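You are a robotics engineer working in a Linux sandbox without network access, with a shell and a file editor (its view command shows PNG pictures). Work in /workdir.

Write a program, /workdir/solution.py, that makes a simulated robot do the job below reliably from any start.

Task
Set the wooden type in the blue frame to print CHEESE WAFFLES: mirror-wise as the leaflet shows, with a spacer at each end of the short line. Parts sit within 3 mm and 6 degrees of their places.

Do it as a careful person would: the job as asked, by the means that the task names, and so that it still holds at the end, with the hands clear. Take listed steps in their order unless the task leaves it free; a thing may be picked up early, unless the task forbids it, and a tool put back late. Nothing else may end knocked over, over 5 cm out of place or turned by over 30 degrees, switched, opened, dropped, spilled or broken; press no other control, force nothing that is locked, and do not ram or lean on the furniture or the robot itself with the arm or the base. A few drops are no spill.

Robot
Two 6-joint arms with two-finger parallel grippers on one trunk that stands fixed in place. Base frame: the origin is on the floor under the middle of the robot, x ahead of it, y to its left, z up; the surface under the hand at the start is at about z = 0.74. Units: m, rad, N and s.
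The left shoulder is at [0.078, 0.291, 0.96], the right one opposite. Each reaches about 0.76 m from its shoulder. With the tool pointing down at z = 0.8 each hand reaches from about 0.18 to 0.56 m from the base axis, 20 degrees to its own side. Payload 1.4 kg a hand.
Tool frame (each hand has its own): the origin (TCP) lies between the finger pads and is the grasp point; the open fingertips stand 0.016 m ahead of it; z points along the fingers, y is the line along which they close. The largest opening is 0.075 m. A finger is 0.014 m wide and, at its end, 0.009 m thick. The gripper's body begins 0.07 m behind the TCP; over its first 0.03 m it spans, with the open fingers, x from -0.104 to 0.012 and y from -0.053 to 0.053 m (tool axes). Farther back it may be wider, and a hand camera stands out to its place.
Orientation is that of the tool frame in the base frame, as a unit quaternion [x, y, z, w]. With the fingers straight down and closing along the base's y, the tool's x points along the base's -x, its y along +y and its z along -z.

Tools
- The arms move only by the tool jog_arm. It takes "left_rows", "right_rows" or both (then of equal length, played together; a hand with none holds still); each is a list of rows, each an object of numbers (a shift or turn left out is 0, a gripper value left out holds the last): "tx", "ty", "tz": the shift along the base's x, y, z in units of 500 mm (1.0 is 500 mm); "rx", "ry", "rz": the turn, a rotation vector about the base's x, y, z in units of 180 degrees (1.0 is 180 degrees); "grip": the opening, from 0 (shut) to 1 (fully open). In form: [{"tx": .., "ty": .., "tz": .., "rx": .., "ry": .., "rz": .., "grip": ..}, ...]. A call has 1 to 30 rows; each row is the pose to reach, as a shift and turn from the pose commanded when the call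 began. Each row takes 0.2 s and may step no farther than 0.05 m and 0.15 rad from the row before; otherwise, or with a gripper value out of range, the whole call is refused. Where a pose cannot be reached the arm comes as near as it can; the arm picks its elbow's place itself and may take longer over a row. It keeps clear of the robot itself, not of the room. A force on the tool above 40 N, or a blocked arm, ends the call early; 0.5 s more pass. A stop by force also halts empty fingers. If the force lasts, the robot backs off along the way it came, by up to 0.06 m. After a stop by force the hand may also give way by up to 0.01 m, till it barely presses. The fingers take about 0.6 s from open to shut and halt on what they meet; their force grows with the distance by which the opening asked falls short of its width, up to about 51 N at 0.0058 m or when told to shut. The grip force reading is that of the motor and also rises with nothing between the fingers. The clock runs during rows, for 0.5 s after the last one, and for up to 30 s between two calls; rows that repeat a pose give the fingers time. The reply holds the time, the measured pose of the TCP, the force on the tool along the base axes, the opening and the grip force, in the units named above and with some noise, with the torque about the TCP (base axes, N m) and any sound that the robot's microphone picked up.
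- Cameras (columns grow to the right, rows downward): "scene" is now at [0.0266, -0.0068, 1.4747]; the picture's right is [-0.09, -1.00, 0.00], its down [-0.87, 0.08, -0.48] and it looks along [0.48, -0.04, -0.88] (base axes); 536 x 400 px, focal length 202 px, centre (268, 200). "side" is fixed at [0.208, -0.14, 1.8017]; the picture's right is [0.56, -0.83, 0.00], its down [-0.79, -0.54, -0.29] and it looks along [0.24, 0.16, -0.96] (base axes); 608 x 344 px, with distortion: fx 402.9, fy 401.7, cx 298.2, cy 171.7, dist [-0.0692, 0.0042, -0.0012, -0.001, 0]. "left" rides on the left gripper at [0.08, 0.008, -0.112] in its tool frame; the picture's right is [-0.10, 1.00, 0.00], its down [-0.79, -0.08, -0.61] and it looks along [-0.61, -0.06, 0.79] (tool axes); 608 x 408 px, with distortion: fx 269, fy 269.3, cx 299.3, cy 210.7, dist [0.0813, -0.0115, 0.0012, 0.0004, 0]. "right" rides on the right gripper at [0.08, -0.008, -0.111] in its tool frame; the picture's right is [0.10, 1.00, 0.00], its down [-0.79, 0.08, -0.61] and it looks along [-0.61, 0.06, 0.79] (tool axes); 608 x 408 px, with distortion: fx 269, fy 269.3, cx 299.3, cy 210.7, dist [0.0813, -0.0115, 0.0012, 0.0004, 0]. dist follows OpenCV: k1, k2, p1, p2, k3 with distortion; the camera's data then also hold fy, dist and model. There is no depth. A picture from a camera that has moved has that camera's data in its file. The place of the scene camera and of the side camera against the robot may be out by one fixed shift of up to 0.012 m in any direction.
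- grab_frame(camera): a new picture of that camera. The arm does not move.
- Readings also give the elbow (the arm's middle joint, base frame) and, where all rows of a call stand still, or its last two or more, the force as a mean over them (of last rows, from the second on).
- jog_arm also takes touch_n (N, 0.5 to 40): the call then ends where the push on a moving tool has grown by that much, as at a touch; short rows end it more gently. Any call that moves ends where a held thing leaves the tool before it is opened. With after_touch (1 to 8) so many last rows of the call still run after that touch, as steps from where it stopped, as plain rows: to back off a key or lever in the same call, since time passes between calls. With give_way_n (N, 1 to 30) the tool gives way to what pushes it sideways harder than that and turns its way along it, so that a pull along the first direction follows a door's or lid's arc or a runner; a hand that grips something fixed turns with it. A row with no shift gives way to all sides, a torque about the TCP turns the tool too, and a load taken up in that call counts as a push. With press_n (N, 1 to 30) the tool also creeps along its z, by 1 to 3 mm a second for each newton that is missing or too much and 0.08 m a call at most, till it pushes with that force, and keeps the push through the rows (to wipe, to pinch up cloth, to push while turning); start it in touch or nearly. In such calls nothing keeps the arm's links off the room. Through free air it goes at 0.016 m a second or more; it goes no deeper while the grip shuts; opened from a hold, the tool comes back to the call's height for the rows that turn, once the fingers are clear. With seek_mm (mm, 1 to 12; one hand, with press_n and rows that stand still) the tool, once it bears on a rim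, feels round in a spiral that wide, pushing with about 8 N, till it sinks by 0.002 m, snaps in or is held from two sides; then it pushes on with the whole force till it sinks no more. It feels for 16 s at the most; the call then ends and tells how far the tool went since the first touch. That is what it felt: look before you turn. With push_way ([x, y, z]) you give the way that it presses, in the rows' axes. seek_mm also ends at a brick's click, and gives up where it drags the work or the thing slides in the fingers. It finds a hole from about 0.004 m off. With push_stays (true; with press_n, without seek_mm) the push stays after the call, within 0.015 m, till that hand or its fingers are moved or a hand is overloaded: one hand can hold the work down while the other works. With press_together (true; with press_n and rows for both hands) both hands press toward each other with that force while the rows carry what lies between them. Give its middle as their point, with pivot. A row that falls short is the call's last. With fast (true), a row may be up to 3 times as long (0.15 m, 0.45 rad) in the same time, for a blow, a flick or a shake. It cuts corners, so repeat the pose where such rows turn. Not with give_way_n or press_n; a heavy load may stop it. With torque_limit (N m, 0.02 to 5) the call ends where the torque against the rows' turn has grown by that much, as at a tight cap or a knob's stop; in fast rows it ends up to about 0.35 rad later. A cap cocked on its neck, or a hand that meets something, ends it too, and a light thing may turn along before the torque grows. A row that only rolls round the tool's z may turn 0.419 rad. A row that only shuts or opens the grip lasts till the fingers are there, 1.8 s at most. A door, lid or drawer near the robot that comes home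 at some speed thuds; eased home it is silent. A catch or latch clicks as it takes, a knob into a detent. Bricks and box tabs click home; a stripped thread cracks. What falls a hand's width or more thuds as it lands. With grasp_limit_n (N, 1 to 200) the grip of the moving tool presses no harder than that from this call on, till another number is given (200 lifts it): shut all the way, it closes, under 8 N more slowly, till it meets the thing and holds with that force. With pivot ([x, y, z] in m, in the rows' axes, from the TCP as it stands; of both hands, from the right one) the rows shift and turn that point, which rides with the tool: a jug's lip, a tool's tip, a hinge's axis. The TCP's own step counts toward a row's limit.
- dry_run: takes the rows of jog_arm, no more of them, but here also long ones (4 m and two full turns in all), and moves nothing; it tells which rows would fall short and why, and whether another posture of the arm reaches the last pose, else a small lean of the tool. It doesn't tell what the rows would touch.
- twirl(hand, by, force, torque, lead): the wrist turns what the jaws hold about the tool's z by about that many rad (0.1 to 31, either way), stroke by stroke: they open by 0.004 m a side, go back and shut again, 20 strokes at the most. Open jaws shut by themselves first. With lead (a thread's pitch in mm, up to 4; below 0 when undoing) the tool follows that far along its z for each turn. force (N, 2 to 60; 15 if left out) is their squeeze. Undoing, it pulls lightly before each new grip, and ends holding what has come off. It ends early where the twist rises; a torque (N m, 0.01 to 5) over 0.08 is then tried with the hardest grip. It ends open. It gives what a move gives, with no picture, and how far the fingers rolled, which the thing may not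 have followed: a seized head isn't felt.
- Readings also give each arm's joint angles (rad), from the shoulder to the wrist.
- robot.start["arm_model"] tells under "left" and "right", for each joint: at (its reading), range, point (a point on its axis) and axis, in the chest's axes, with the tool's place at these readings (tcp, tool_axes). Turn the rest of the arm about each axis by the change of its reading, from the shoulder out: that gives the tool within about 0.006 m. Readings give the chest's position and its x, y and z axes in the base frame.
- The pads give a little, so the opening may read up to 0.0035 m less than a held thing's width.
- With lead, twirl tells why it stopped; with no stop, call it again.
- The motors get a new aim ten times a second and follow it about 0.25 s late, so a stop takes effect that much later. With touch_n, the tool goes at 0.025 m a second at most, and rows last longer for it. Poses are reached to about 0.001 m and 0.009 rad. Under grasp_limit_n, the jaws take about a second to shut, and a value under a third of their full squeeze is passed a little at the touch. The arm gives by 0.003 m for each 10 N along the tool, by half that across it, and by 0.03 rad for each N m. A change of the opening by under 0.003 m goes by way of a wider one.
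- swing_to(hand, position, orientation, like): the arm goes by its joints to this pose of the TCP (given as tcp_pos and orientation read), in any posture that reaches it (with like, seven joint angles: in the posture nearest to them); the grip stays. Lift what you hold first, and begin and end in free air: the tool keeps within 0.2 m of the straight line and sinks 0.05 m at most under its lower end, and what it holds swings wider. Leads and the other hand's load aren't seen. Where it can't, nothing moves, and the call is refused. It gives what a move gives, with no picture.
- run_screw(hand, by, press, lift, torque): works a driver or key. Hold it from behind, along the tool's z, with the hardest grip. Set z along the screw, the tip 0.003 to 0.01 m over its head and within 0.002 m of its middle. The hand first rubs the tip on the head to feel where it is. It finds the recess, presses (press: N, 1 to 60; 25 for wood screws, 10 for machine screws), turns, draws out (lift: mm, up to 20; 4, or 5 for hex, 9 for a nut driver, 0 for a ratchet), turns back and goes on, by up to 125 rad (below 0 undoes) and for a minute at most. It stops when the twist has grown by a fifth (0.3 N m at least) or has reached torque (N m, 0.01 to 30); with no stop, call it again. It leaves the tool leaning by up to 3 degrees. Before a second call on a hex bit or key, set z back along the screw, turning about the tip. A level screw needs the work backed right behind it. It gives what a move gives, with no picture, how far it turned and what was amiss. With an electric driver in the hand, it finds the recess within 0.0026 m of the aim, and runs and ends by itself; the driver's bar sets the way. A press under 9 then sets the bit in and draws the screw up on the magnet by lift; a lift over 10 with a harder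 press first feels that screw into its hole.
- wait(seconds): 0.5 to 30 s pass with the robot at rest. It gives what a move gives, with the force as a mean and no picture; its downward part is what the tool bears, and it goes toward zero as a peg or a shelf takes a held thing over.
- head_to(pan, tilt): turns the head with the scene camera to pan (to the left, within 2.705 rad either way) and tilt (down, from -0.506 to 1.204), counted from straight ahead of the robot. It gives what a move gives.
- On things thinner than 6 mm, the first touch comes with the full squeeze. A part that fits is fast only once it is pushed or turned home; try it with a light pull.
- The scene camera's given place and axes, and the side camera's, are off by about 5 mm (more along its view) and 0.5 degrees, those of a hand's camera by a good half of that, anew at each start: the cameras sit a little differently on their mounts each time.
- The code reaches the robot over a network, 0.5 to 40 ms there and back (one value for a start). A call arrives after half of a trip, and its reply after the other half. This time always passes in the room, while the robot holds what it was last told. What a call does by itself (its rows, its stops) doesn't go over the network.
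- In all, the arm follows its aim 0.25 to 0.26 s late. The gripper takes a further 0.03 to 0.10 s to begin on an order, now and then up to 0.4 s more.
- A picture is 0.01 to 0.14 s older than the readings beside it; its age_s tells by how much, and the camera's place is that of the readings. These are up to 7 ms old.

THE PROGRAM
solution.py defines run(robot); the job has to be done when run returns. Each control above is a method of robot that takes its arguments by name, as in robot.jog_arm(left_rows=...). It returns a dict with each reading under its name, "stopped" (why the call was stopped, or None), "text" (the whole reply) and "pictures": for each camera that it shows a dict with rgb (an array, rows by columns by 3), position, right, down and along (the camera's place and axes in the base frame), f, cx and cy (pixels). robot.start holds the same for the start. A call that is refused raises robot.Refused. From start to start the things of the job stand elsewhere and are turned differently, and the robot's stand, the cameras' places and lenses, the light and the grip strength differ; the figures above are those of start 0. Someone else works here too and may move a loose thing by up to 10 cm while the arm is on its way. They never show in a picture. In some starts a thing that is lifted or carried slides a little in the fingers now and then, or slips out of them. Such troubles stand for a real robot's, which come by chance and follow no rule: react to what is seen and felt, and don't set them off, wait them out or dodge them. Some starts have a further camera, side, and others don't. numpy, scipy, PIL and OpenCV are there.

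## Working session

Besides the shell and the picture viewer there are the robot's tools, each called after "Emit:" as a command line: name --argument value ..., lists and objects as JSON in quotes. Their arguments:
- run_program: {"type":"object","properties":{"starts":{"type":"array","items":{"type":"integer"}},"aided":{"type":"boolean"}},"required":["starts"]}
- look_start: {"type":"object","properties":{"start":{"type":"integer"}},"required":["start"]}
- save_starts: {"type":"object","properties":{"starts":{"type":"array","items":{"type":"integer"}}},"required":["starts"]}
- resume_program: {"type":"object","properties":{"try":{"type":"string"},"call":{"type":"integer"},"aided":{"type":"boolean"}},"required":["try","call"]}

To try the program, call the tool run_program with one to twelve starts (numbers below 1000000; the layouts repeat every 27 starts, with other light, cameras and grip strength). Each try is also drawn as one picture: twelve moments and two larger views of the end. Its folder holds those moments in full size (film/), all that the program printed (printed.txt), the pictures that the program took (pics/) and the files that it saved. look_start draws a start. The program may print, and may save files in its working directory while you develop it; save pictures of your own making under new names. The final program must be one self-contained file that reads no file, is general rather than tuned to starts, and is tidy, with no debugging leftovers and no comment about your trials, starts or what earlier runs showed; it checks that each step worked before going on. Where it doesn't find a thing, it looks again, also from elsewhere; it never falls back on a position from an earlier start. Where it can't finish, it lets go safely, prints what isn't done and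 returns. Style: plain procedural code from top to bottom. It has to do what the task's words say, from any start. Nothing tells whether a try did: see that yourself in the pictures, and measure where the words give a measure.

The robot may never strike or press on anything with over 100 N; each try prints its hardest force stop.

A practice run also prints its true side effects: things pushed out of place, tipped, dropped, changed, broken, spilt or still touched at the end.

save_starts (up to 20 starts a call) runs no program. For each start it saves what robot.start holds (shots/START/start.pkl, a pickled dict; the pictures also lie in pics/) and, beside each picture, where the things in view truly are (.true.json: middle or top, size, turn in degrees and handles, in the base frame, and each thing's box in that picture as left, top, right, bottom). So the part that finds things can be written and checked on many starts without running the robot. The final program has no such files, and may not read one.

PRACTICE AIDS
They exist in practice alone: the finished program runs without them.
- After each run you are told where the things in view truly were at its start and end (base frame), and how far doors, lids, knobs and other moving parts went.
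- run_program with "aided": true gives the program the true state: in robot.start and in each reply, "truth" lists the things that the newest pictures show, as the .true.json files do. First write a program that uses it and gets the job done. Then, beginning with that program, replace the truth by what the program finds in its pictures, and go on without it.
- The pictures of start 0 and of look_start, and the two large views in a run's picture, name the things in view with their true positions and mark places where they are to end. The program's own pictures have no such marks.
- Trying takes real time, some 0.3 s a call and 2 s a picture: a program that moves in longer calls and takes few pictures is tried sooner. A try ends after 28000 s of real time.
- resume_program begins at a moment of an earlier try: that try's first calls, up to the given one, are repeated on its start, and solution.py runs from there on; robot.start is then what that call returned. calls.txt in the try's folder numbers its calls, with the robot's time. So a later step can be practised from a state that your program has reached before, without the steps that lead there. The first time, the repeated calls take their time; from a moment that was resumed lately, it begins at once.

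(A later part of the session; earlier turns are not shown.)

Emit:
run_program --starts '[244,245,246,248,250,252,254,256,257,258,259,260]'

```text
start 244: the program ran to its end; ended at 1070 s after 579 calls; force stops 0; side effects: none; picture: runs/020_start244/film.png
truly, at the start (base frame, m): type frame middle [0.438, -0.107, 0.751], turned -91.0 degrees; letter c block middle [0.601, -0.115, 0.752], turned 33.0 degrees; letter h block middle [0.557, -0.497, 0.752], turned -24.0 degrees; letter e block middle [0.327, 0.054, 0.752], turned 80.0 degrees; letter e block middle [0.473, -0.488, 0.752], turned 37.0 degrees; letter s block middle [0.445, -0.326, 0.757], turned -4.0 degrees; letter e block middle [0.547, 0.013, 0.752], turned -101.0 degrees; letter w block middle [0.607, 0.214, 0.752], turned -145.0 degrees; letter a block middle [0.468, 0.318, 0.752], turned 179.0 degrees; letter f block middle [0.345, -0.469, 0.752], turned 57.0 degrees; letter f block middle [0.597, 0.108, 0.752], turned 8.0 degrees; letter l block middle [0.649, -0.31, 0.752], turned -35.0 degrees; letter e block middle [0.547, -0.197, 0.752], turned 41.0 degrees; letter s block middle [0.623, -0.171, 0.752], turned 158.0 degrees; metal spacer middle [0.341, -0.194, 0.75], turned -153.0 degrees; metal spacer middle [0.417, 0.081, 0.755], turned 174.0 degrees
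truly, at the end (base frame, m): type frame middle [0.438, -0.107, 0.751], turned -91.0 degrees; letter c block middle [0.464, -0.164, 0.764], turned -91.0 degrees; letter h block middle [0.464, -0.142, 0.764], turned 89.0 degrees; letter e block middle [0.466, -0.054, 0.764], turned -91.0 degrees; letter e block middle [0.465, -0.12, 0.764], turned -91.0 degrees; letter s block middle [0.466, -0.076, 0.764], turned 89.0 degrees; letter e block middle [0.411, -0.064, 0.764], turned -91.0 degrees; letter w block middle [0.41, -0.174, 0.764], turned -91.0 degrees; letter a block middle [0.41, -0.152, 0.764], turned -91.0 degrees; letter f block middle [0.411, -0.13, 0.764], turned -91.0 degrees; letter f block middle [0.411, -0.108, 0.764], turned -91.0 degrees; letter l block middle [0.411, -0.086, 0.764], turned -91.0 degrees; letter e block middle [0.465, -0.098, 0.764], turned -91.0 degrees; letter s block middle [0.412, -0.042, 0.764], turned 89.0 degrees; metal spacer middle [0.464, -0.18, 0.762], turned 89.0 degrees; metal spacer middle [0.466, -0.037, 0.762], turned 89.0 degrees
Both lines are set.

start 245: the program ran to its end; ended at 1088 s after 598 calls; force stops 0; side effects: none; picture: runs/020_start245/film.png
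truly, at the start (base frame, m): type frame middle [0.329, -0.045, 0.751], turned -92.0 degrees; letter c block middle [0.317, -0.439, 0.752], turned -30.0 degrees; letter h block middle [0.441, -0.046, 0.752], turned -69.0 degrees; letter e block middle [0.279, 0.361, 0.752], turned -118.0 degrees; letter e block middle [0.427, -0.313, 0.757], turned 128.0 degrees; letter s block middle [0.226, -0.19, 0.752], turned -37.0 degrees; letter e block middle [0.491, 0.228, 0.752], turned 173.0 degrees; letter w block middle [0.319, 0.169, 0.757], turned -35.0 degrees; letter a block middle [0.484, 0.056, 0.752], turned -154.0 degrees; letter f block middle [0.254, -0.459, 0.752], turned -21.0 degrees; letter f block middle [0.221, -0.039, 0.752], turned 123.0 degrees; letter l block middle [0.434, -0.135, 0.752], turned -127.0 degrees; letter e block middle [0.49, 0.142, 0.752], turned 29.0 degrees; letter s block middle [0.219, -0.257, 0.752], turned -43.0 degrees; metal spacer middle [0.244, -0.137, 0.75], turned 15.0 degrees; metal spacer middle [0.339, 0.332, 0.75], turned -89.0 degrees
truly, at the end (base frame, m): type frame middle [0.329, -0.045, 0.751], turned -92.0 degrees; letter c block middle [0.355, -0.102, 0.764], turned -92.0 degrees; letter h block middle [0.355, -0.08, 0.764], turned 88.0 degrees; letter e block middle [0.304, -0.001, 0.764], turned -92.0 degrees; letter e block middle [0.356, -0.058, 0.764], turned -92.0 degrees; letter s block middle [0.358, -0.014, 0.764], turned -92.0 degrees; letter e block middle [0.358, 0.008, 0.764], turned -92.0 degrees; letter w block middle [0.301, -0.111, 0.764], turned -92.0 degrees; letter a block middle [0.301, -0.089, 0.764], turned -92.0 degrees; letter f block middle [0.302, -0.067, 0.764], turned -92.0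 degrees; letter f block middle [0.303, -0.045, 0.764], turned -92.0 degrees; letter l block middle [0.303, -0.023, 0.764], turned -92.0 degrees; letter e block middle [0.357, -0.036, 0.764], turned -92.0 degrees; letter s block middle [0.304, 0.021, 0.764], turned 88.0 degrees; metal spacer middle [0.359, 0.025, 0.762], turned -91.0 degrees; metal spacer middle [0.354, -0.118, 0.762], turned 88.0 degrees
Both lines are set.

start 246: the program ran to its end; ended at 1047 s after 557 calls; force stops 0; side effects: none; picture: runs/020_start246/film.png
truly, at the start (base frame, m): type frame middle [0.45, -0.114, 0.751], turned -89.0 degrees; letter c block middle [0.348, -0.49, 0.752], turned -102.0 degrees; letter h block middle [0.438, -0.319, 0.757], turned 70.0 degrees; letter e block middle [0.324, -0.006, 0.752], turned -119.0 degrees; letter e block middle [0.606, -0.338, 0.752], turned -23.0 degrees; letter s block middle [0.354, -0.162, 0.752], turned 98.0 degrees; letter e block middle [0.601, 0.031, 0.752], turned -125.0 degrees; letter w block middle [0.612, 0.092, 0.752], turned 67.0 degrees; letter a block middle [0.476, 0.303, 0.752], turned 138.0 degrees; letter f block middle [0.582, -0.113, 0.752], turned 12.0 degrees; letter f block middle [0.42, 0.084, 0.757], turned -21.0 degrees; letter l block middle [0.59, -0.169, 0.752], turned 106.0 degrees; letter e block middle [0.318, 0.145, 0.752], turned 175.0 degrees; letter s block middle [0.32, -0.236, 0.752], turned 171.0 degrees; metal spacer middle [0.342, -0.09, 0.75], turned -112.0 degrees; metal spacer middle [0.564, 0.122, 0.75], turned 175.0 degrees
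truly, at the end (base frame, m): type frame middle [0.45, -0.114, 0.751], turned -89.0 degrees; letter c block middle [0.477, -0.17, 0.764], turned -89.0 degrees; letter h block middle [0.477, -0.148, 0.764], turned -89.0 degrees; letter e block middle [0.477, -0.126, 0.764], turned -89.0 degrees; letter e block middle [0.476, -0.059, 0.764], turned -89.0 degrees; letter s block middle [0.422, -0.049, 0.764], turned -89.0 degrees; letter e block middle [0.422, -0.071, 0.764], turned -89.0 degrees; letter w block middle [0.424, -0.181, 0.764], turned -89.0 degrees; letter a block middle [0.423, -0.159, 0.764], turned -89.0 degrees; letter f block middle [0.423, -0.115, 0.764], turned -89.0 degrees; letter f block middle [0.423, -0.137, 0.764], turned -89.0 degrees; letter l block middle [0.423, -0.093, 0.764], turned -89.0 degrees; letter e block middle [0.477, -0.103, 0.764], turned -89.0 degrees; letter s block middle [0.477, -0.081, 0.764], turned -89.0 degrees; metal spacer middle [0.477, -0.186, 0.762], turned 91.0 degrees; metal spacer middle [0.476, -0.043, 0.762], turned 90.0 degrees
Both lines are set.

start 248: the program ran to its end; ended at 988 s after 540 calls; force stops 0; side effects: none; picture: runs/020_start248/film.png
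truly, at the start (base frame, m): type frame middle [0.317, 0.001, 0.751], turned -55.0 degrees; letter c block middle [0.497, -0.07, 0.752], turned 66.0 degrees; letter h block middle [0.505, -0.156, 0.752], turned 1.0 degrees; letter e block middle [0.494, 0.088, 0.752], turned -8.0 degrees; letter e block middle [0.217, -0.256, 0.752], turned -97.0 degrees; letter s block middle [0.314, -0.261, 0.757], turned -168.0 degrees; letter e block middle [0.469, 0.029, 0.752], turned -174.0 degrees; letter w block middle [0.212, 0.205, 0.752], turned 10.0 degrees; letter a block middle [0.477, 0.216, 0.752], turned 85.0 degrees; letter f block middle [0.401, -0.262, 0.757], turned -142.0 degrees; letter f block middle [0.356, 0.389, 0.752], turned -66.0 degrees; letter l block middle [0.353, -0.175, 0.757], turned -68.0 degrees; letter e block middle [0.248, 0.364, 0.752], turned 157.0 degrees; letter s block middle [0.523, -0.289, 0.752], turned -152.0 degrees; metal spacer middle [0.279, -0.19, 0.755], turned 35.0 degrees; metal spacer middle [0.512, 0.361, 0.75], turned 129.0 degrees
truly, at the end (base frame, m): type frame middle [0.317, 0.001, 0.751], turned -55.0 degrees; letter c block middle [0.371, -0.03, 0.764], turned -56.0 degrees; letter h block middle [0.358, -0.012, 0.764], turned -56.0 degrees; letter e block middle [0.346, 0.006, 0.764], turned -56.0 degrees; letter e block middle [0.27, 0.021, 0.764], turned -55.0 degrees; letter s block middle [0.321, 0.043, 0.764], turned -56.0 degrees; letter e block middle [0.333, 0.025, 0.764], turned -56.0 degrees; letter w block middle [0.333, -0.069, 0.764], turned -55.0 degrees; letter a block middle [0.321, -0.051, 0.764], turned -55.0 degrees; letter f block middle [0.295, -0.015, 0.764], turned -55.0 degrees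; letter f block middle [0.308, -0.033, 0.764], turned -55.0 degrees; letter l block middle [0.283, 0.003, 0.764], turned -55.0 degrees; letter e block middle [0.308, 0.061, 0.764], turned -56.0 degrees; letter s block middle [0.258, 0.04, 0.764], turned -55.0 degrees; metal spacer middle [0.299, 0.075, 0.762], turned -56.0 degrees; metal spacer middle [0.38, -0.044, 0.762], turned 125.0 degrees
Both lines are set.

start 250: the program ran to its end; ended at 991 s after 543 calls; force stops 0; side effects: none; picture: runs/020_start250/film.png
truly, at the start (base frame, m): type frame middle [0.384, -0.079, 0.751], turned -90.0 degrees; letter c block middle [0.373, -0.301, 0.757], turned -173.0 degrees; letter h block middle [0.492, -0.15, 0.752], turned 165.0 degrees; letter e block middle [0.543, -0.012, 0.752], turned 98.0 degrees; letter e block middle [0.317, -0.474, 0.752], turned 119.0 degrees; letter s block middle [0.529, -0.284, 0.752], turned 68.0 degrees; letter e block middle [0.332, 0.329, 0.752], turned 106.0 degrees; letter w block middle [0.414, 0.268, 0.752], turned -106.0 degrees; letter a block middle [0.539, 0.044, 0.752], turned 93.0 degrees; letter f block middle [0.491, -0.087, 0.752], turned -152.0 degrees; letter f block middle [0.278, 0.093, 0.752], turned -92.0 degrees; letter l block middle [0.597, -0.305, 0.752], turned -72.0 degrees; letter e block middle [0.543, 0.175, 0.752], turned 119.0 degrees; letter s block middle [0.415, -0.494, 0.752], turned -42.0 degrees; metal spacer middle [0.292, -0.166, 0.75], turned 158.0 degrees; metal spacer middle [0.537, 0.242, 0.75], turned -140.0 degrees
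truly, at the end (base frame, m): type frame middle [0.384, -0.079, 0.751], turned -90.0 degrees; letter c block middle [0.411, -0.135, 0.764], turned -90.0 degrees; letter h block middle [0.411, -0.113, 0.764], turned -90.0 degrees; letter e block middle [0.357, -0.036, 0.764], turned -90.0 degrees; letter e block middle [0.411, -0.091, 0.764], turned -90.0 degrees; letter s block middle [0.357, -0.014, 0.764], turned -90.0 degrees; letter e block middle [0.411, -0.069, 0.764], turned -90.0 degrees; letter w block middle [0.357, -0.146, 0.764], turned -90.0 degrees; letter a block middle [0.357, -0.124, 0.764], turned -90.0 degrees; letter f block middle [0.357, -0.102, 0.764], turned -90.0 degrees; letter f block middle [0.357, -0.08, 0.764], turned -90.0 degrees; letter l block middle [0.357, -0.058, 0.764], turned -90.0 degrees; letter e block middle [0.411, -0.025, 0.764], turned -90.0 degrees; letter s block middle [0.411, -0.047, 0.764], turned 90.0 degrees; metal spacer middle [0.411, -0.152, 0.762], turned 90.0 degrees; metal spacer middle [0.411, -0.009, 0.762], turned 90.0 degrees
Both lines are set.

start 252: the program ran to its end; ended at 1158 s after 610 calls; force stops 0; side effects: none; picture: runs/020_start252/film.png
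truly, at the start (base frame, m): type frame middle [0.486, -0.06, 0.751], turned -87.0 degrees; letter c block middle [0.642, -0.007, 0.752], turned -135.0 degrees; letter h block middle [0.612, -0.457, 0.752], turned -178.0 degrees; letter e block middle [0.395, -0.059, 0.752], turned 179.0 degrees; letter e block middle [0.39, -0.161, 0.752], turned -32.0 degrees; letter s block middle [0.57, -0.416, 0.752], turned 79.0 degrees; letter e block middle [0.455, 0.34, 0.752], turned 133.0 degrees; letter w block middle [0.385, 0.021, 0.752], turned 117.0 degrees; letter a block middle [0.666, 0.111, 0.752], turned -6.0 degrees; letter f block middle [0.51, -0.226, 0.757], turned -35.0 degrees; letter f block middle [0.564, 0.324, 0.752], turned -129.0 degrees; letter l block middle [0.608, -0.116, 0.752], turned -10.0 degrees; letter e block middle [0.381, 0.209, 0.752], turned -178.0 degrees; letter s block middle [0.517, -0.282, 0.757], turned -21.0 degrees; metal spacer middle [0.449, -0.273, 0.755], turned -156.0 degrees; metal spacer middle [0.675, 0.217, 0.75], turned -82.0 degrees
truly, at the end (base frame, m): type frame middle [0.486, -0.06, 0.751], turned -87.0 degrees; letter c block middle [0.515, -0.114, 0.764], turned -87.0 degrees; letter h block middle [0.514, -0.092, 0.764], turned -87.0 degrees; letter e block middle [0.513, -0.07, 0.764], turned -87.0 degrees; letter e block middle [0.512, -0.048, 0.764], turned -87.0 degrees; letter s block middle [0.456, 0.004, 0.764], turned 93.0 degrees; letter e block middle [0.457, -0.018, 0.764], turned -87.0 degrees; letter w block middle [0.462, -0.128, 0.764], turned -87.0 degrees; letter a block middle [0.461, -0.106, 0.764], turned -87.0 degrees; letter f block middle [0.46, -0.084, 0.764], turned -87.0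 degrees; letter f block middle [0.459, -0.062, 0.764], turned -87.0 degrees; letter l block middle [0.457, -0.04, 0.764], turned -87.0 degrees; letter e block middle [0.51, -0.005, 0.764], turned -87.0 degrees; letter s block middle [0.511, -0.026, 0.764], turned 93.0 degrees; metal spacer middle [0.516, -0.131, 0.762], turned 93.0 degrees; metal spacer middle [0.51, 0.012, 0.762], turned 93.0 degrees
Both lines are set.

start 254: the program ran to its end; ended at 873 s after 483 calls; force stops 0; side effects: none; picture: runs/020_start254/film.png
truly, at the start (base frame, m): type frame middle [0.385, -0.118, 0.751], turned -86.0 degrees; letter c block middle [0.509, -0.017, 0.752], turned 69.0 degrees; letter h block middle [0.282, -0.16, 0.752], turned 123.0 degrees; letter e block middle [0.501, -0.166, 0.752], turned -138.0 degrees; letter e block middle [0.273, -0.429, 0.752], turned 118.0 degrees; letter s block middle [0.386, -0.39, 0.757], turned -19.0 degrees; letter e block middle [0.28, -0.019, 0.752], turned -19.0 degrees; letter w block middle [0.281, 0.182, 0.752], turned 179.0 degrees; letter a block middle [0.552, -0.12, 0.752], turned -144.0 degrees; letter f block middle [0.336, -0.492, 0.752], turned 122.0 degrees; letter f block middle [0.273, 0.084, 0.752], turned -52.0 degrees; letter l block middle [0.513, -0.457, 0.752], turned -51.0 degrees; letter e block middle [0.387, 0.078, 0.757], turned -175.0 degrees; letter s block middle [0.525, -0.345, 0.752], turned -10.0 degrees; metal spacer middle [0.286, -0.219, 0.75], turned 134.0 degrees; metal spacer middle [0.614, 0.264, 0.75], turned 96.0 degrees
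truly, at the end (base frame, m): type frame middle [0.385, -0.118, 0.751], turned -86.0 degrees; letter c block middle [0.416, -0.172, 0.764], turned -85.0 degrees; letter h block middle [0.415, -0.15, 0.764], turned -85.0 degrees; letter e block middle [0.413, -0.128, 0.764], turned -85.0 degrees; letter e block middle [0.354, -0.077, 0.764], turned -85.0 degrees; letter s block middle [0.409, -0.084, 0.764], turned 95.0 degrees; letter e block middle [0.408, -0.062, 0.764], turned -85.0 degrees; letter w block middle [0.363, -0.187, 0.764], turned -86.0 degrees; letter a block middle [0.362, -0.165, 0.764], turned -85.0 degrees; letter f block middle [0.36, -0.143, 0.764], turned -85.0 degrees; letter f block middle [0.358, -0.121, 0.764], turned -85.0 degrees; letter l block middle [0.356, -0.099, 0.764], turned -85.0 degrees; letter e block middle [0.411, -0.106, 0.764], turned -85.0 degrees; letter s block middle [0.352, -0.056, 0.764], turned 95.0 degrees; metal spacer middle [0.417, -0.188, 0.762], turned 95.0 degrees; metal spacer middle [0.406, -0.045, 0.762], turned -83.0 degrees
Both lines are set.

start 256: the program ran to its end; ended at 1060 s after 560 calls; force stops 0; side effects: none; picture: runs/020_start256/film.png
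truly, at the start (base frame, m): type frame middle [0.438, 0.039, 0.751], turned -91.0 degrees; letter c block middle [0.599, -0.334, 0.752], turned 2.0 degrees; letter h block middle [0.605, -0.04, 0.752], turned 131.0 degrees; letter e block middle [0.441, 0.354, 0.752], turned 172.0 degrees; letter e block middle [0.396, -0.19, 0.757], turned 47.0 degrees; letter s block middle [0.488, -0.406, 0.752], turned -14.0 degrees; letter e block middle [0.337, 0.088, 0.752], turned -73.0 degrees; letter w block middle [0.562, 0.412, 0.752], turned -148.0 degrees; letter a block middle [0.426, 0.199, 0.757], turned 176.0 degrees; letter f block middle [0.606, -0.226, 0.752], turned 144.0 degrees; letter f block middle [0.342, 0.022, 0.752], turned -161.0 degrees; letter l block middle [0.543, 0.046, 0.752], turned -150.0 degrees; letter e block middle [0.322, 0.18, 0.752], turned 37.0 degrees; letter s block middle [0.611, 0.103, 0.752], turned 29.0 degrees; metal spacer middle [0.477, -0.224, 0.755], turned -47.0 degrees; metal spacer middle [0.628, 0.247, 0.75], turned 93.0 degrees
truly, at the end (base frame, m): type frame middle [0.438, 0.038, 0.751], turned -91.0 degrees; letter c block middle [0.464, -0.018, 0.764], turned -91.0 degrees; letter h block middle [0.464, 0.004, 0.764], turned -92.0 degrees; letter e block middle [0.465, 0.048, 0.764], turned -92.0 degrees; letter e block middle [0.466, 0.092, 0.764], turned -92.0 degrees; letter s block middle [0.466, 0.07, 0.764], turned 88.0 degrees; letter e block middle [0.465, 0.026, 0.764], turned -92.0 degrees; letter w block middle [0.41, -0.028, 0.764], turned -91.0 degrees; letter a block middle [0.41, -0.006, 0.764], turned -91.0 degrees; letter f block middle [0.411, 0.038, 0.764], turned -91.0 degrees; letter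 f block middle [0.411, 0.016, 0.764], turned -91.0 degrees; letter l block middle [0.412, 0.06, 0.764], turned -91.0 degrees; letter e block middle [0.412, 0.082, 0.764], turned -91.0 degrees; letter s block middle [0.412, 0.104, 0.764], turned -91.0 degrees; metal spacer middle [0.464, -0.035, 0.762], turned 89.0 degrees; metal spacer middle [0.467, 0.109, 0.762], turned -94.0 degrees
Both lines are set.

start 257: the program ran to its end; ended at 1036 s after 555 calls; force stops 0; side effects: none; picture: runs/020_start257/film.png
truly, at the start (base frame, m): type frame middle [0.432, -0.151, 0.751], turned -92.0 degrees; letter c block middle [0.422, -0.554, 0.752], turned 77.0 degrees; letter h block middle [0.428, -0.427, 0.757], turned -150.0 degrees; letter e block middle [0.426, 0.065, 0.757], turned 12.0 degrees; letter e block middle [0.57, -0.412, 0.752], turned 12.0 degrees; letter s block middle [0.486, -0.587, 0.752], turned -98.0 degrees; letter e block middle [0.459, 0.247, 0.752], turned 177.0 degrees; letter w block middle [0.593, 0.042, 0.752], turned -36.0 degrees; letter a block middle [0.392, 0.224, 0.752], turned -46.0 degrees; letter f block middle [0.571, -0.197, 0.752], turned 51.0 degrees; letter f block middle [0.546, 0.225, 0.752], turned 89.0 degrees; letter l block middle [0.594, -0.264, 0.752], turned 151.0 degrees; letter e block middle [0.327, -0.046, 0.752], turned -176.0 degrees; letter s block middle [0.551, -0.134, 0.752], turned 165.0 degrees; metal spacer middle [0.386, -0.368, 0.755], turned 61.0 degrees; metal spacer middle [0.618, -0.037, 0.75], turned -89.0 degrees
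truly, at the end (base frame, m): type frame middle [0.432, -0.151, 0.751], turned -92.0 degrees; letter c block middle [0.457, -0.208, 0.764], turned -92.0 degrees; letter h block middle [0.457, -0.186, 0.764], turned -92.0 degrees; letter e block middle [0.459, -0.142, 0.764], turned -92.0 degrees; letter e block middle [0.407, -0.107, 0.764], turned -92.0 degrees; letter s block middle [0.407, -0.085, 0.764], turned 88.0 degrees; letter e block middle [0.461, -0.099, 0.764], turned -92.0 degrees; letter w block middle [0.402, -0.217, 0.764], turned -92.0 degrees; letter a block middle [0.403, -0.195, 0.764], turned -92.0 degrees; letter f block middle [0.405, -0.151, 0.764], turned -92.0 degrees; letter f block middle [0.404, -0.173, 0.764], turned -92.0 degrees; letter l block middle [0.406, -0.129, 0.764], turned -92.0 degrees; letter e block middle [0.458, -0.164, 0.764], turned -92.0 degrees; letter s block middle [0.46, -0.12, 0.764], turned -92.0 degrees; metal spacer middle [0.456, -0.225, 0.762], turned -92.0 degrees; metal spacer middle [0.461, -0.082, 0.762], turned 88.0 degrees
Both lines are set.

start 258: the program ran to its end; ended at 1649 s after 898 calls; force stops 1, the hardest at 40 N; side effects: none; picture: runs/020_start258/film.png
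truly, at the start (base frame, m): type frame middle [0.51, -0.112, 0.751], turned -93.0 degrees; letter c block middle [0.48, -0.244, 0.752], turned 20.0 degrees; letter h block middle [0.586, -0.255, 0.752], turned -39.0 degrees; letter e block middle [0.451, 0.137, 0.757], turned -177.0 degrees; letter e block middle [0.461, -0.317, 0.757], turned 32.0 degrees; letter s block middle [0.662, -0.081, 0.752], turned -45.0 degrees; letter e block middle [0.669, -0.16, 0.752], turned 169.0 degrees; letter w block middle [0.491, 0.083, 0.757], turned -66.0 degrees; letter a block middle [0.436, 0.053, 0.757], turned 4.0 degrees; letter f block middle [0.609, -0.158, 0.752], turned -93.0 degrees; letter f block middle [0.376, -0.044, 0.752], turned -154.0 degrees; letter l block middle [0.45, -0.39, 0.757], turned 114.0 degrees; letter e block middle [0.45, 0.227, 0.752], turned 61.0 degrees; letter s block middle [0.708, -0.484, 0.752], turned 176.0 degrees; metal spacer middle [0.403, -0.243, 0.75], turned -107.0 degrees; metal spacer middle [0.55, 0.24, 0.75], turned -83.0 degrees
truly, at the end (base frame, m): type frame middle [0.51, -0.112, 0.751], turned -93.0 degrees; letter c block middle [0.535, -0.169, 0.764], turned -93.0 degrees; letter h block middle [0.536, -0.147, 0.764], turned 87.0 degrees; letter e block middle [0.538, -0.103, 0.764], turned -93.0 degrees; letter e block middle [0.537, -0.125, 0.764], turned -93.0 degrees; letter s block middle [0.539, -0.081, 0.764], turned -93.0 degrees; letter e block middle [0.486, -0.068, 0.764], turned -93.0 degrees; letter w block middle [0.48, -0.178, 0.764], turned -93.0 degrees; letter a block middle [0.481, -0.156, 0.764], turned -93.0 degrees; letter f block middle [0.484, -0.112, 0.764], turned -93.0 degrees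; letter f block middle [0.483, -0.134, 0.764], turned -93.0 degrees; letter l block middle [0.485, -0.09, 0.764], turned -93.0 degrees; letter e block middle [0.54, -0.059, 0.764], turned -93.0 degrees; letter s block middle [0.487, -0.046, 0.764], turned -93.0 degrees; metal spacer middle [0.534, -0.186, 0.762], turned -93.0 degrees; metal spacer middle [0.541, -0.042, 0.762], turned -92.0 degrees
Both lines are set.

start 259: the program ran to its end; ended at 2460 s after 1232 calls; force stops 0; side effects: none; picture: runs/020_start259/film.png
truly, at the start (base frame, m): type frame middle [0.322, -0.088, 0.751], turned 30.0 degrees; letter c block middle [0.288, -0.224, 0.752], turned 93.0 degrees; letter h block middle [0.367, -0.285, 0.757], turned -7.0 degrees; letter e block middle [0.311, 0.139, 0.757], turned -130.0 degrees; letter e block middle [0.223, -0.405, 0.752], turned -44.0 degrees; letter s block middle [0.492, -0.214, 0.752], turned 172.0 degrees; letter e block middle [0.331, 0.303, 0.752], turned -45.0 degrees; letter w block middle [0.533, 0.204, 0.752], turned -115.0 degrees; letter a block middle [0.464, -0.042, 0.752], turned 95.0 degrees; letter f block middle [0.413, -0.475, 0.752], turned 154.0 degrees; letter f block middle [0.509, 0.067, 0.752], turned 176.0 degrees; letter l block middle [0.298, -0.496, 0.752], turned -98.0 degrees; letter e block middle [0.486, -0.138, 0.752], turned 14.0 degrees; letter s block middle [0.321, -0.384, 0.757], turned 112.0 degrees; metal spacer middle [0.224, -0.309, 0.75], turned -73.0 degrees; metal spacer middle [0.508, 0.138, 0.75], turned 125.0 degrees
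truly, at the end (base frame, m): type frame middle [0.322, -0.088, 0.751], turned 30.0 degrees; letter c block middle [0.287, -0.14, 0.764], turned -150.0 degrees; letter h block middle [0.306, -0.128, 0.764], turned 30.0 degrees; letter e block middle [0.344, -0.106, 0.764], turned -150.0 degrees; letter e block middle [0.223, -0.405, 0.752], turned -44.0 degrees; letter s block middle [0.492, -0.214, 0.752], turned 172.0 degrees; letter e block middle [0.325, -0.117, 0.764], turned -150.0 degrees; letter w block middle [0.533, 0.204, 0.752], turned -115.0 degrees; letter a block middle [0.464, -0.042, 0.752], turned 95.0 degrees; letter f block middle [0.413, -0.475, 0.752], turned 154.0 degrees; letter f block middle [0.509, 0.067, 0.752], turned 176.0 degrees; letter l block middle [0.298, -0.496, 0.752], turned -98.0 degrees; letter e block middle [0.382, -0.084, 0.764], turned -150.0 degrees; letter s block middle [0.363, -0.095, 0.764], turned -150.0 degrees; metal spacer middle [0.331, -0.304, 0.759], turned 179.0 degrees; metal spacer middle [0.273, -0.148, 0.762], turned -150.0 degrees
Not set, or not seen to sit right: spacer (place 8 of CHEESE), W (place 1 of WAFFLES), A (place 2 of WAFFLES), F (place 3 of WAFFLES), F (place 4 of WAFFLES), L (place 5 of WAFFLES), E (place 6 of WAFFLES), S (place 7 of WAFFLES)

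start 260: the program ran to its end; ended at 966 s after 531 calls; force stops 0; side effects: none; picture: runs/020_start260/film.png
truly, at the start (base frame, m): type frame middle [0.362, -0.188, 0.751], turned 82.0 degrees; letter c block middle [0.377, -0.379, 0.757], turned 82.0 degrees; letter h block middle [0.513, -0.236, 0.752], turned -117.0 degrees; letter e block middle [0.242, -0.175, 0.752], turned 140.0 degrees; letter e block middle [0.262, -0.533, 0.752], turned 131.0 degrees; letter s block middle [0.504, -0.116, 0.752], turned 167.0 degrees; letter e block middle [0.627, 0.14, 0.752], turned 3.0 degrees; letter w block middle [0.302, 0.034, 0.757], turned -120.0 degrees; letter a block middle [0.535, 0.153, 0.752], turned -140.0 degrees; letter f block middle [0.305, -0.36, 0.757], turned 84.0 degrees; letter f block middle [0.383, 0.095, 0.757], turned -129.0 degrees; letter l block middle [0.495, -0.477, 0.752], turned 114.0 degrees; letter e block middle [0.491, -0.015, 0.752], turned 130.0 degrees; letter s block middle [0.53, -0.355, 0.752], turned 68.0 degrees; metal spacer middle [0.262, -0.245, 0.75], turned -27.0 degrees; metal spacer middle [0.317, 0.256, 0.75], turned 41.0 degrees
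truly, at the end (base frame, m): type frame middle [0.362, -0.188, 0.751], turned 82.0 degrees; letter c block middle [0.381, -0.247, 0.764], turned -98.0 degrees; letter h block middle [0.384, -0.226, 0.764], turned -98.0 degrees; letter e block middle [0.396, -0.138, 0.764], turned -98.0 degrees; letter e block middle [0.387, -0.204, 0.764], turned -98.0 degrees; letter s block middle [0.344, -0.12, 0.764], turned -98.0 degrees; letter e block middle [0.341, -0.142, 0.764], turned -98.0 degrees; letter w block middle [0.326, -0.251, 0.764], turned -98.0 degrees; letter a block middle [0.329, -0.229, 0.764], turned -98.0 degrees; letter f block middle [0.332, -0.207, 0.764], turned -98.0 degrees; letter f block middle [0.335, -0.186, 0.764], turned -98.0 degrees; letter l block middle [0.338, -0.164, 0.764], turned -98.0 degrees; letter e block middle [0.39, -0.182, 0.764], turned -98.0 degrees; letter s block middle [0.393, -0.16, 0.764], turned -98.0 degrees; metal spacer middle [0.398, -0.122, 0.762], turned 82.0 degrees; metal spacer middle [0.379, -0.264, 0.762], turned -98.0 degrees
Both lines are set.
```

```bash
cd /workdir && ls && ls runs | tail -20
```

```text
build.py
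bx.sh
exp
pics
runs
shots
solution.py
src
src_016
src_017
src_018
src_019
start0
view
019_start224
019_start226
019_start228
019_start232
019_start235
019_start238
019_start240
019_start242
020_start244
020_start245
020_start246
020_start248
020_start250
020_start252
020_start254
020_start256
020_start257
020_start258
020_start259
020_start260
```

```bash
cd /workdir && wc -l src/*.py && cat src/10_head.py src/20_arm.py
```

```text
  107 src/10_head.py
  171 src/20_arm.py
   79 src/30_room.py
  125 src/40_pic.py
  196 src/50_frame.py
  293 src/60_parts.py
   67 src/70_survey.py
  203 src/75_plan.py
  405 src/80_handle.py
   24 src/90_run.py
 1670 total
"""Sets wooden type in the blue frame so that it prints CHEESE WAFFLES.

Poses are 4x4 matrices in the base frame. A part's axes: x across its width, y to
the head of its letter, z up, with the origin in the middle of its underside. The
frame's axes: x along the slots, y to the head of the page, origin on its top face.
"""
import functools
import itertools

import cv2
import numpy as np
from scipy.optimize import least_squares
from scipy.spatial.transform import Rotation

# The lines in the leaflet's order. Each is set from right to left; '_' is a spacer.
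LINES = (("_CHEESE_", 0.027), ("WAFFLES", -0.027))

# Heights of the table, a tray's floor and the frame's top, and the sizes of things (m).
TABLE, TRAY, RIM = 0.740, 0.745, 0.762
FRAME_HALF, SLOT_HALF, SLOT_DEPTH = (0.0942, 0.058), (0.0783, 0.0145), 0.010
BLOCK, SPACER, RELIEF = (0.022, 0.028, 0.022), (0.011, 0.028, 0.020), 0.0014
LEAFLET_HALF = 0.21

# An arm's build, and for each joint its range, give and friction (rad) and its stiffness (N m / rad).
UPPER, FORE, BEND, WRIST, HAND, OFFSET = 0.264, 0.252, 0.2415, 0.074, 0.166, 0.044
LOW = np.array([-2.5, -1.53, 0.45, -1.53, -1.53, -2.059])
HIGH = np.array([2.5, 2.05, 3.05, 1.53, 1.53, 2.059])
PARKED = np.array([0.0, -1.0, 2.0, 1.45, 0.0, 0.0])
BACKLASH = np.array([3.0, 1.5, 0.4, 1.2, 2.3, 1.3]) * 1e-3
FRICTION = np.array([[-7, -28, -17, -15, -16, -16], [7, 25, 14, 10, 15, 16]]) * 1e-3
SAG = np.array([0, 8, -16, 28, 0, 0]) * 1e-3
STIFFNESS = np.array([80, 80, 80, 10, 10, 10])
FULL_GAP, TIP = 0.075, 0.016
STILL = [(0, 0, 0, 0, 0, 0)]


# ---------------------------------------------------------------- geometry

def shift(x, y, z):
    pose = np.eye(4)
    pose[:3, 3] = x, y, z
    return pose


def turn(axis, angle):
    pose = np.eye(4)
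    i, j = (axis + 1) % 3, (axis + 2) % 3
    pose[i, i] = pose[j, j] = np.cos(angle)
    pose[j, i], pose[i, j] = np.sin(angle), -np.sin(angle)
    return pose


def twist(six):
    pose = shift(*six[:3])
    pose[:3, :3] = cv2.Rodrigues(np.array(six[3:], float))[0]
    return pose


def untwist(pose):
    return np.r_[pose[:3, 3], Rotation.from_matrix(pose[:3, :3]).as_rotvec()]


def inv(pose):
    return np.linalg.inv(pose)


def apply(pose, points):
    return np.asarray(points, float) @ pose[:3, :3].T + pose[:3, 3]


def step(to, start):
    """Shift and rotation vector, in base axes, that lead from one pose to another."""
    spin = Rotation.from_matrix(to[:3, :3] @ start[:3, :3].T).as_rotvec()
    return np.r_[to[:3, 3] - start[:3, 3], spin]


def blend(start, to, share):
    change = step(to, start) * share
    pose = twist(np.r_[0, 0, 0, change[3:]]) @ start
    pose[:3, 3] = start[:3, 3] + change[:3]
    return pose


def heading(pose):
    return np.arctan2(pose[1, 0], pose[0, 0])


def level(x, y, z, yaw):
    return shift(x, y, z) @ turn(2, yaw)


def levelled(pose, z):
    return level(*pose[:2, 3], z, heading(pose))


def apart(a, b):
    return np.linalg.norm(a[:2, 3] - b[:2, 3])


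def outside(pose, half, points):
    """How far points lie outside a level rectangle; below zero inside it."""
    return (np.abs(apply(inv(pose), points)[..., :2]) - half).max(-1)


def pointing_down(yaw, pitch=0.0, roll=0.0):
    return turn(2, yaw) @ np.diag([-1.0, 1, -1, 1]) @ turn(1, pitch) @ turn(0, roll)


# ---------------------------------------------------------------- the arms

def forward(side, q):
    """The tool's pose at these link angles; side is 1 for the left arm and -1 for the right."""
    return (shift(0.06, 0.3 * side, 0.96) @ turn(2, q[0]) @ shift(0.02, 0, 0) @ turn(1, q[1])
            @ shift(0, 0, UPPER) @ turn(1, q[2] - BEND) @ shift(0, 0, FORE) @ turn(1, q[3] + BEND)
            @ shift(0, 0, WRIST) @ turn(0, q[4]) @ shift(0, 0, HAND) @ turn(2, q[5])
            @ shift(OFFSET, 0, 0))


def inverse(side, poses):
    """The link angles, elbow up, that bring the tool to poses."""
    x, z = poses[..., :3, 0], poses[..., :3, 2]
    wrist = poses[..., :3, 3] - OFFSET * x - HAND * z - (0.06, 0.3 * side, 0.96)
    slew = np.arctan2(wrist[..., 1], wrist[..., 0])
    c, s = np.cos(slew), np.sin(slew)
    lean = np.arcsin(np.clip(s * z[..., 0] - c * z[..., 1], -1, 1))
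    dip = np.arctan2(c * z[..., 0] + s * z[..., 1], z[..., 2]) % (2 * np.pi)
    out = np.hypot(wrist[..., 0], wrist[..., 1]) - 0.02 - WRIST * np.sin(dip)
    up = wrist[..., 2] - WRIST * np.cos(dip)
    elbow = np.arccos(np.clip((out**2 + up**2 - UPPER**2 - FORE**2) / (2 * UPPER * FORE), -1, 1))
    shoulder = np.arctan2(out, up) - np.arctan2(FORE * np.sin(elbow), UPPER + FORE * np.cos(elbow))
    along, across = c * x[..., 0] + s * x[..., 1], c * x[..., 1] - s * x[..., 0]
    roll = np.arctan2(
        np.sin(lean) * (along * np.sin(dip) + x[..., 2] * np.cos(dip)) + across * np.cos(lean),
        along * np.cos(dip) - x[..., 2] * np.sin(dip))
    return np.stack([slew, shoulder, elbow + BEND, dip - shoulder - elbow - BEND, lean, roll], -1)


def motor_angles(reply, name, side):
    a = reply[name + "_joint angles"]
    return np.array([-side * a[0], a[1], a[3], a[4], -side * (a[5] - np.pi / 2), -side * a[6]])


def make_arm(robot, name, side):
    mount = (shift(0.0801, 0.0079 * side, -0.1113) @ turn(1, -0.6565) @ turn(0, 0.06 * side)
             @ turn(2, np.pi / 2 + 0.082 * side))
    return dict(name=name, side=side, mount=mount, offset=np.zeros(6), sag=SAG.copy(),
                lead=FRICTION.copy(), play=np.zeros(6), command=None, gap=FULL_GAP, squeeze=0.0,
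                motors=motor_angles(robot.start, name, side), parked=False)


def bias(arm, q):
    """How far the links stand from their motors' readings: fixed offsets, and sag under weight."""
    upper = q[..., 1]
    fore = upper + q[..., 2] - BEND
    dip = upper + q[..., 2] + q[..., 3]
    load = [0 * dip, np.sin(upper), np.sin(fore), np.sin(dip), np.sin(q[..., 4]) * np.cos(dip), 0 * dip]
    return arm["offset"] + arm["sag"] * np.stack(load, -1)


def links(arm):
    return arm["motors"] + arm["play"] + bias(arm, arm["motors"])


def tool_pose(arm):
    return forward(arm["side"], links(arm))


def joint_room(arm, q):
    motors = q - bias(arm, q)
    return np.minimum(np.minimum(motors - LOW, HIGH - motors).min(-1), q[..., 2] - LOW[2] + 0.05)


def take_readings(arm, reply):
    motors = motor_angles(reply, arm["name"], arm["side"])
    arm["play"] = np.clip(arm["play"] - (motors - arm["motors"]), -BACKLASH, BACKLASH)
    arm.update(motors=motors, gap=reply[arm["name"] + "_finger_gap"], squeeze=reply[arm["name"] + "_grasp_force"])


def jog(robot, arm, changes, gap=None, **options):
    """Plays rows, given as shifts and turns from the commanded pose; False if they were stopped or fell short."""
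    scaled = np.array(changes) / (0.5, 0.5, 0.5, np.pi, np.pi, np.pi)
    rows = [dict(zip(("tx", "ty", "tz", "rx", "ry", "rz"), row)) for row in scaled.tolist()]
    if gap is not None:
        rows = [dict(row, grip=min(1.0, gap / FULL_GAP)) for row in rows]
    try:
        reply = robot.jog_arm(**{arm["name"] + "_rows": rows}, **options)
    except robot.Refused:
        return False
    take_readings(arm, reply)
    note("SHORT", *[v for k, v in reply.items() if "out of reach" in k]) if any("out of reach" in k for k in reply) else 0
    return not (reply["stopped"] or any("out of reach" in key for key in reply))


def swing(robot, arm, motors):
    """A move to an absolute pose, after which the commanded pose is known."""
    pose = forward(arm["side"], np.clip(motors, LOW + 0.02, HIGH - 0.02))
    quaternion = Rotation.from_matrix(pose[:3, :3]).as_quat()
    try:
        reply = robot.swing_to(hand=arm["name"], position=pose[:3, 3].tolist(), orientation=quaternion.tolist())
    except robot.Refused:
        arm["command"] = forward(arm["side"], arm["motors"])
        return
    take_readings(arm, reply)
    arm["command"] = forward(arm["side"], arm["motors"]) if reply["stopped"] else pose


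def regain(robot, arm):
    """After a move that was cut short: rise into free air and take both arms in hand again."""
    lift = np.clip(RIM + 0.075 - tool_pose(arm)[2, 3], 0, 0.07)
    jog(robot, arm, [(0, 0, lift * k / 4, 0, 0, 0) for k in (1, 2, 3, 4, 4)])
    for each in (arm["other"], arm):
        swing(robot, each, each["motors"])
    jog(robot, arm, STILL)


def follow(robot, arm, path, gap=None, touching=False):
    """Runs through link angles, one set a row. Each motor is led ahead by its joint's friction
    and backlash; the lead is learnt from where the free moves come to rest."""
    side, start = arm["side"], links(arm)
    path = np.array(path)
    still = np.abs(path - start).max(0) < 0.0012
    way, poses = np.sign(path[-1] - start), []
    for before, q in zip(np.r_[[start], path], path):
        way = np.where(np.abs(q - before) > 3e-4, np.sign(q - before), way)
        moving = q - bias(arm, q) + way * BACKLASH + np.where(way > 0, arm["lead"][1], arm["lead"][0])
        aim = np.clip(np.where(still, arm["motors"] + arm["lead"].mean(0), moving), LOW + 0.004, HIGH - 0.004)
        poses.append(forward(side, aim))
    poses.append(poses[-1])
    arm["parked"], done = False, True
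    for first in range(0, len(poses), 30):
        batch = poses[first:first + 30]
        strides = np.array([step(b, a) for a, b in zip([arm["command"]] + batch, batch)])
        fast = (np.linalg.norm(strides.reshape(-1, 2, 3), axis=2) > (0.048, 0.145)).any()
        done = jog(robot, arm, [step(pose, arm["command"]) for pose in batch], gap, fast=bool(fast))
        arm["command"] = batch[-1]
        if not done:
            break
    if not done or (np.abs(step(forward(side, path[-1]), tool_pose(arm))) > (0.035,) * 3 + (0.15,) * 3).any():
        regain(robot, arm)
        return False
    if not touching and path[-1, 1] > PARKED[1] + 0.3 and np.abs(aim - arm["motors"]).max() < 0.07:
        for j in np.flatnonzero((path[-1] - path[max(0, len(path) - 6)]) * way > 0.008):
            lead = arm["lead"][int(way[j] > 0)]
            lead[j] += 0.4 * np.clip(aim[j] - arm["motors"][j] - lead[j], -0.02, 0.02)
    return True


def eased(rows):
    return (1 - np.cos(np.pi * np.arange(1, rows + 1) / rows)) / 2


def straight(arm, start, to, pace=0.015):
    """Link angles along a straight line of the tool."""
    change = step(to, start)
    rows = int(max(np.linalg.norm(change[:3]) / pace, np.linalg.norm(change[3:]) / (4.5 * pace))) + 2
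    return list(inverse(arm["side"], np.array([blend(start, to, share) for share in eased(rows)])))


def go_straight(robot, arm, to, gap=None, touching=False, pace=0.015):
    return follow(robot, arm, straight(arm, tool_pose(arm), to, pace), gap, touching)


def relax(robot, arm):
    """Takes back the aim to where the arm stands, so that it neither presses nor creeps."""
    return follow(robot, arm, [links(arm)], touching=True)


def pushing(arm, pose, force):
    """The aim at which the soft arm, when something holds it at a pose, pushes there with a force."""
    side, q = arm["side"], inverse(arm["side"], pose)
    tips = np.array([apply(forward(side, q + nudge), (0, 0, TIP)) for nudge in np.eye(7, 6, -1) * 1e-5])
    return forward(side, q + (tips[1:] - tips[0]) / 1e-5 @ force / STIFFNESS)


def set_gap(robot, arm, gap):
    if not jog(robot, arm, STILL, gap):
        regain(robot, arm)
```

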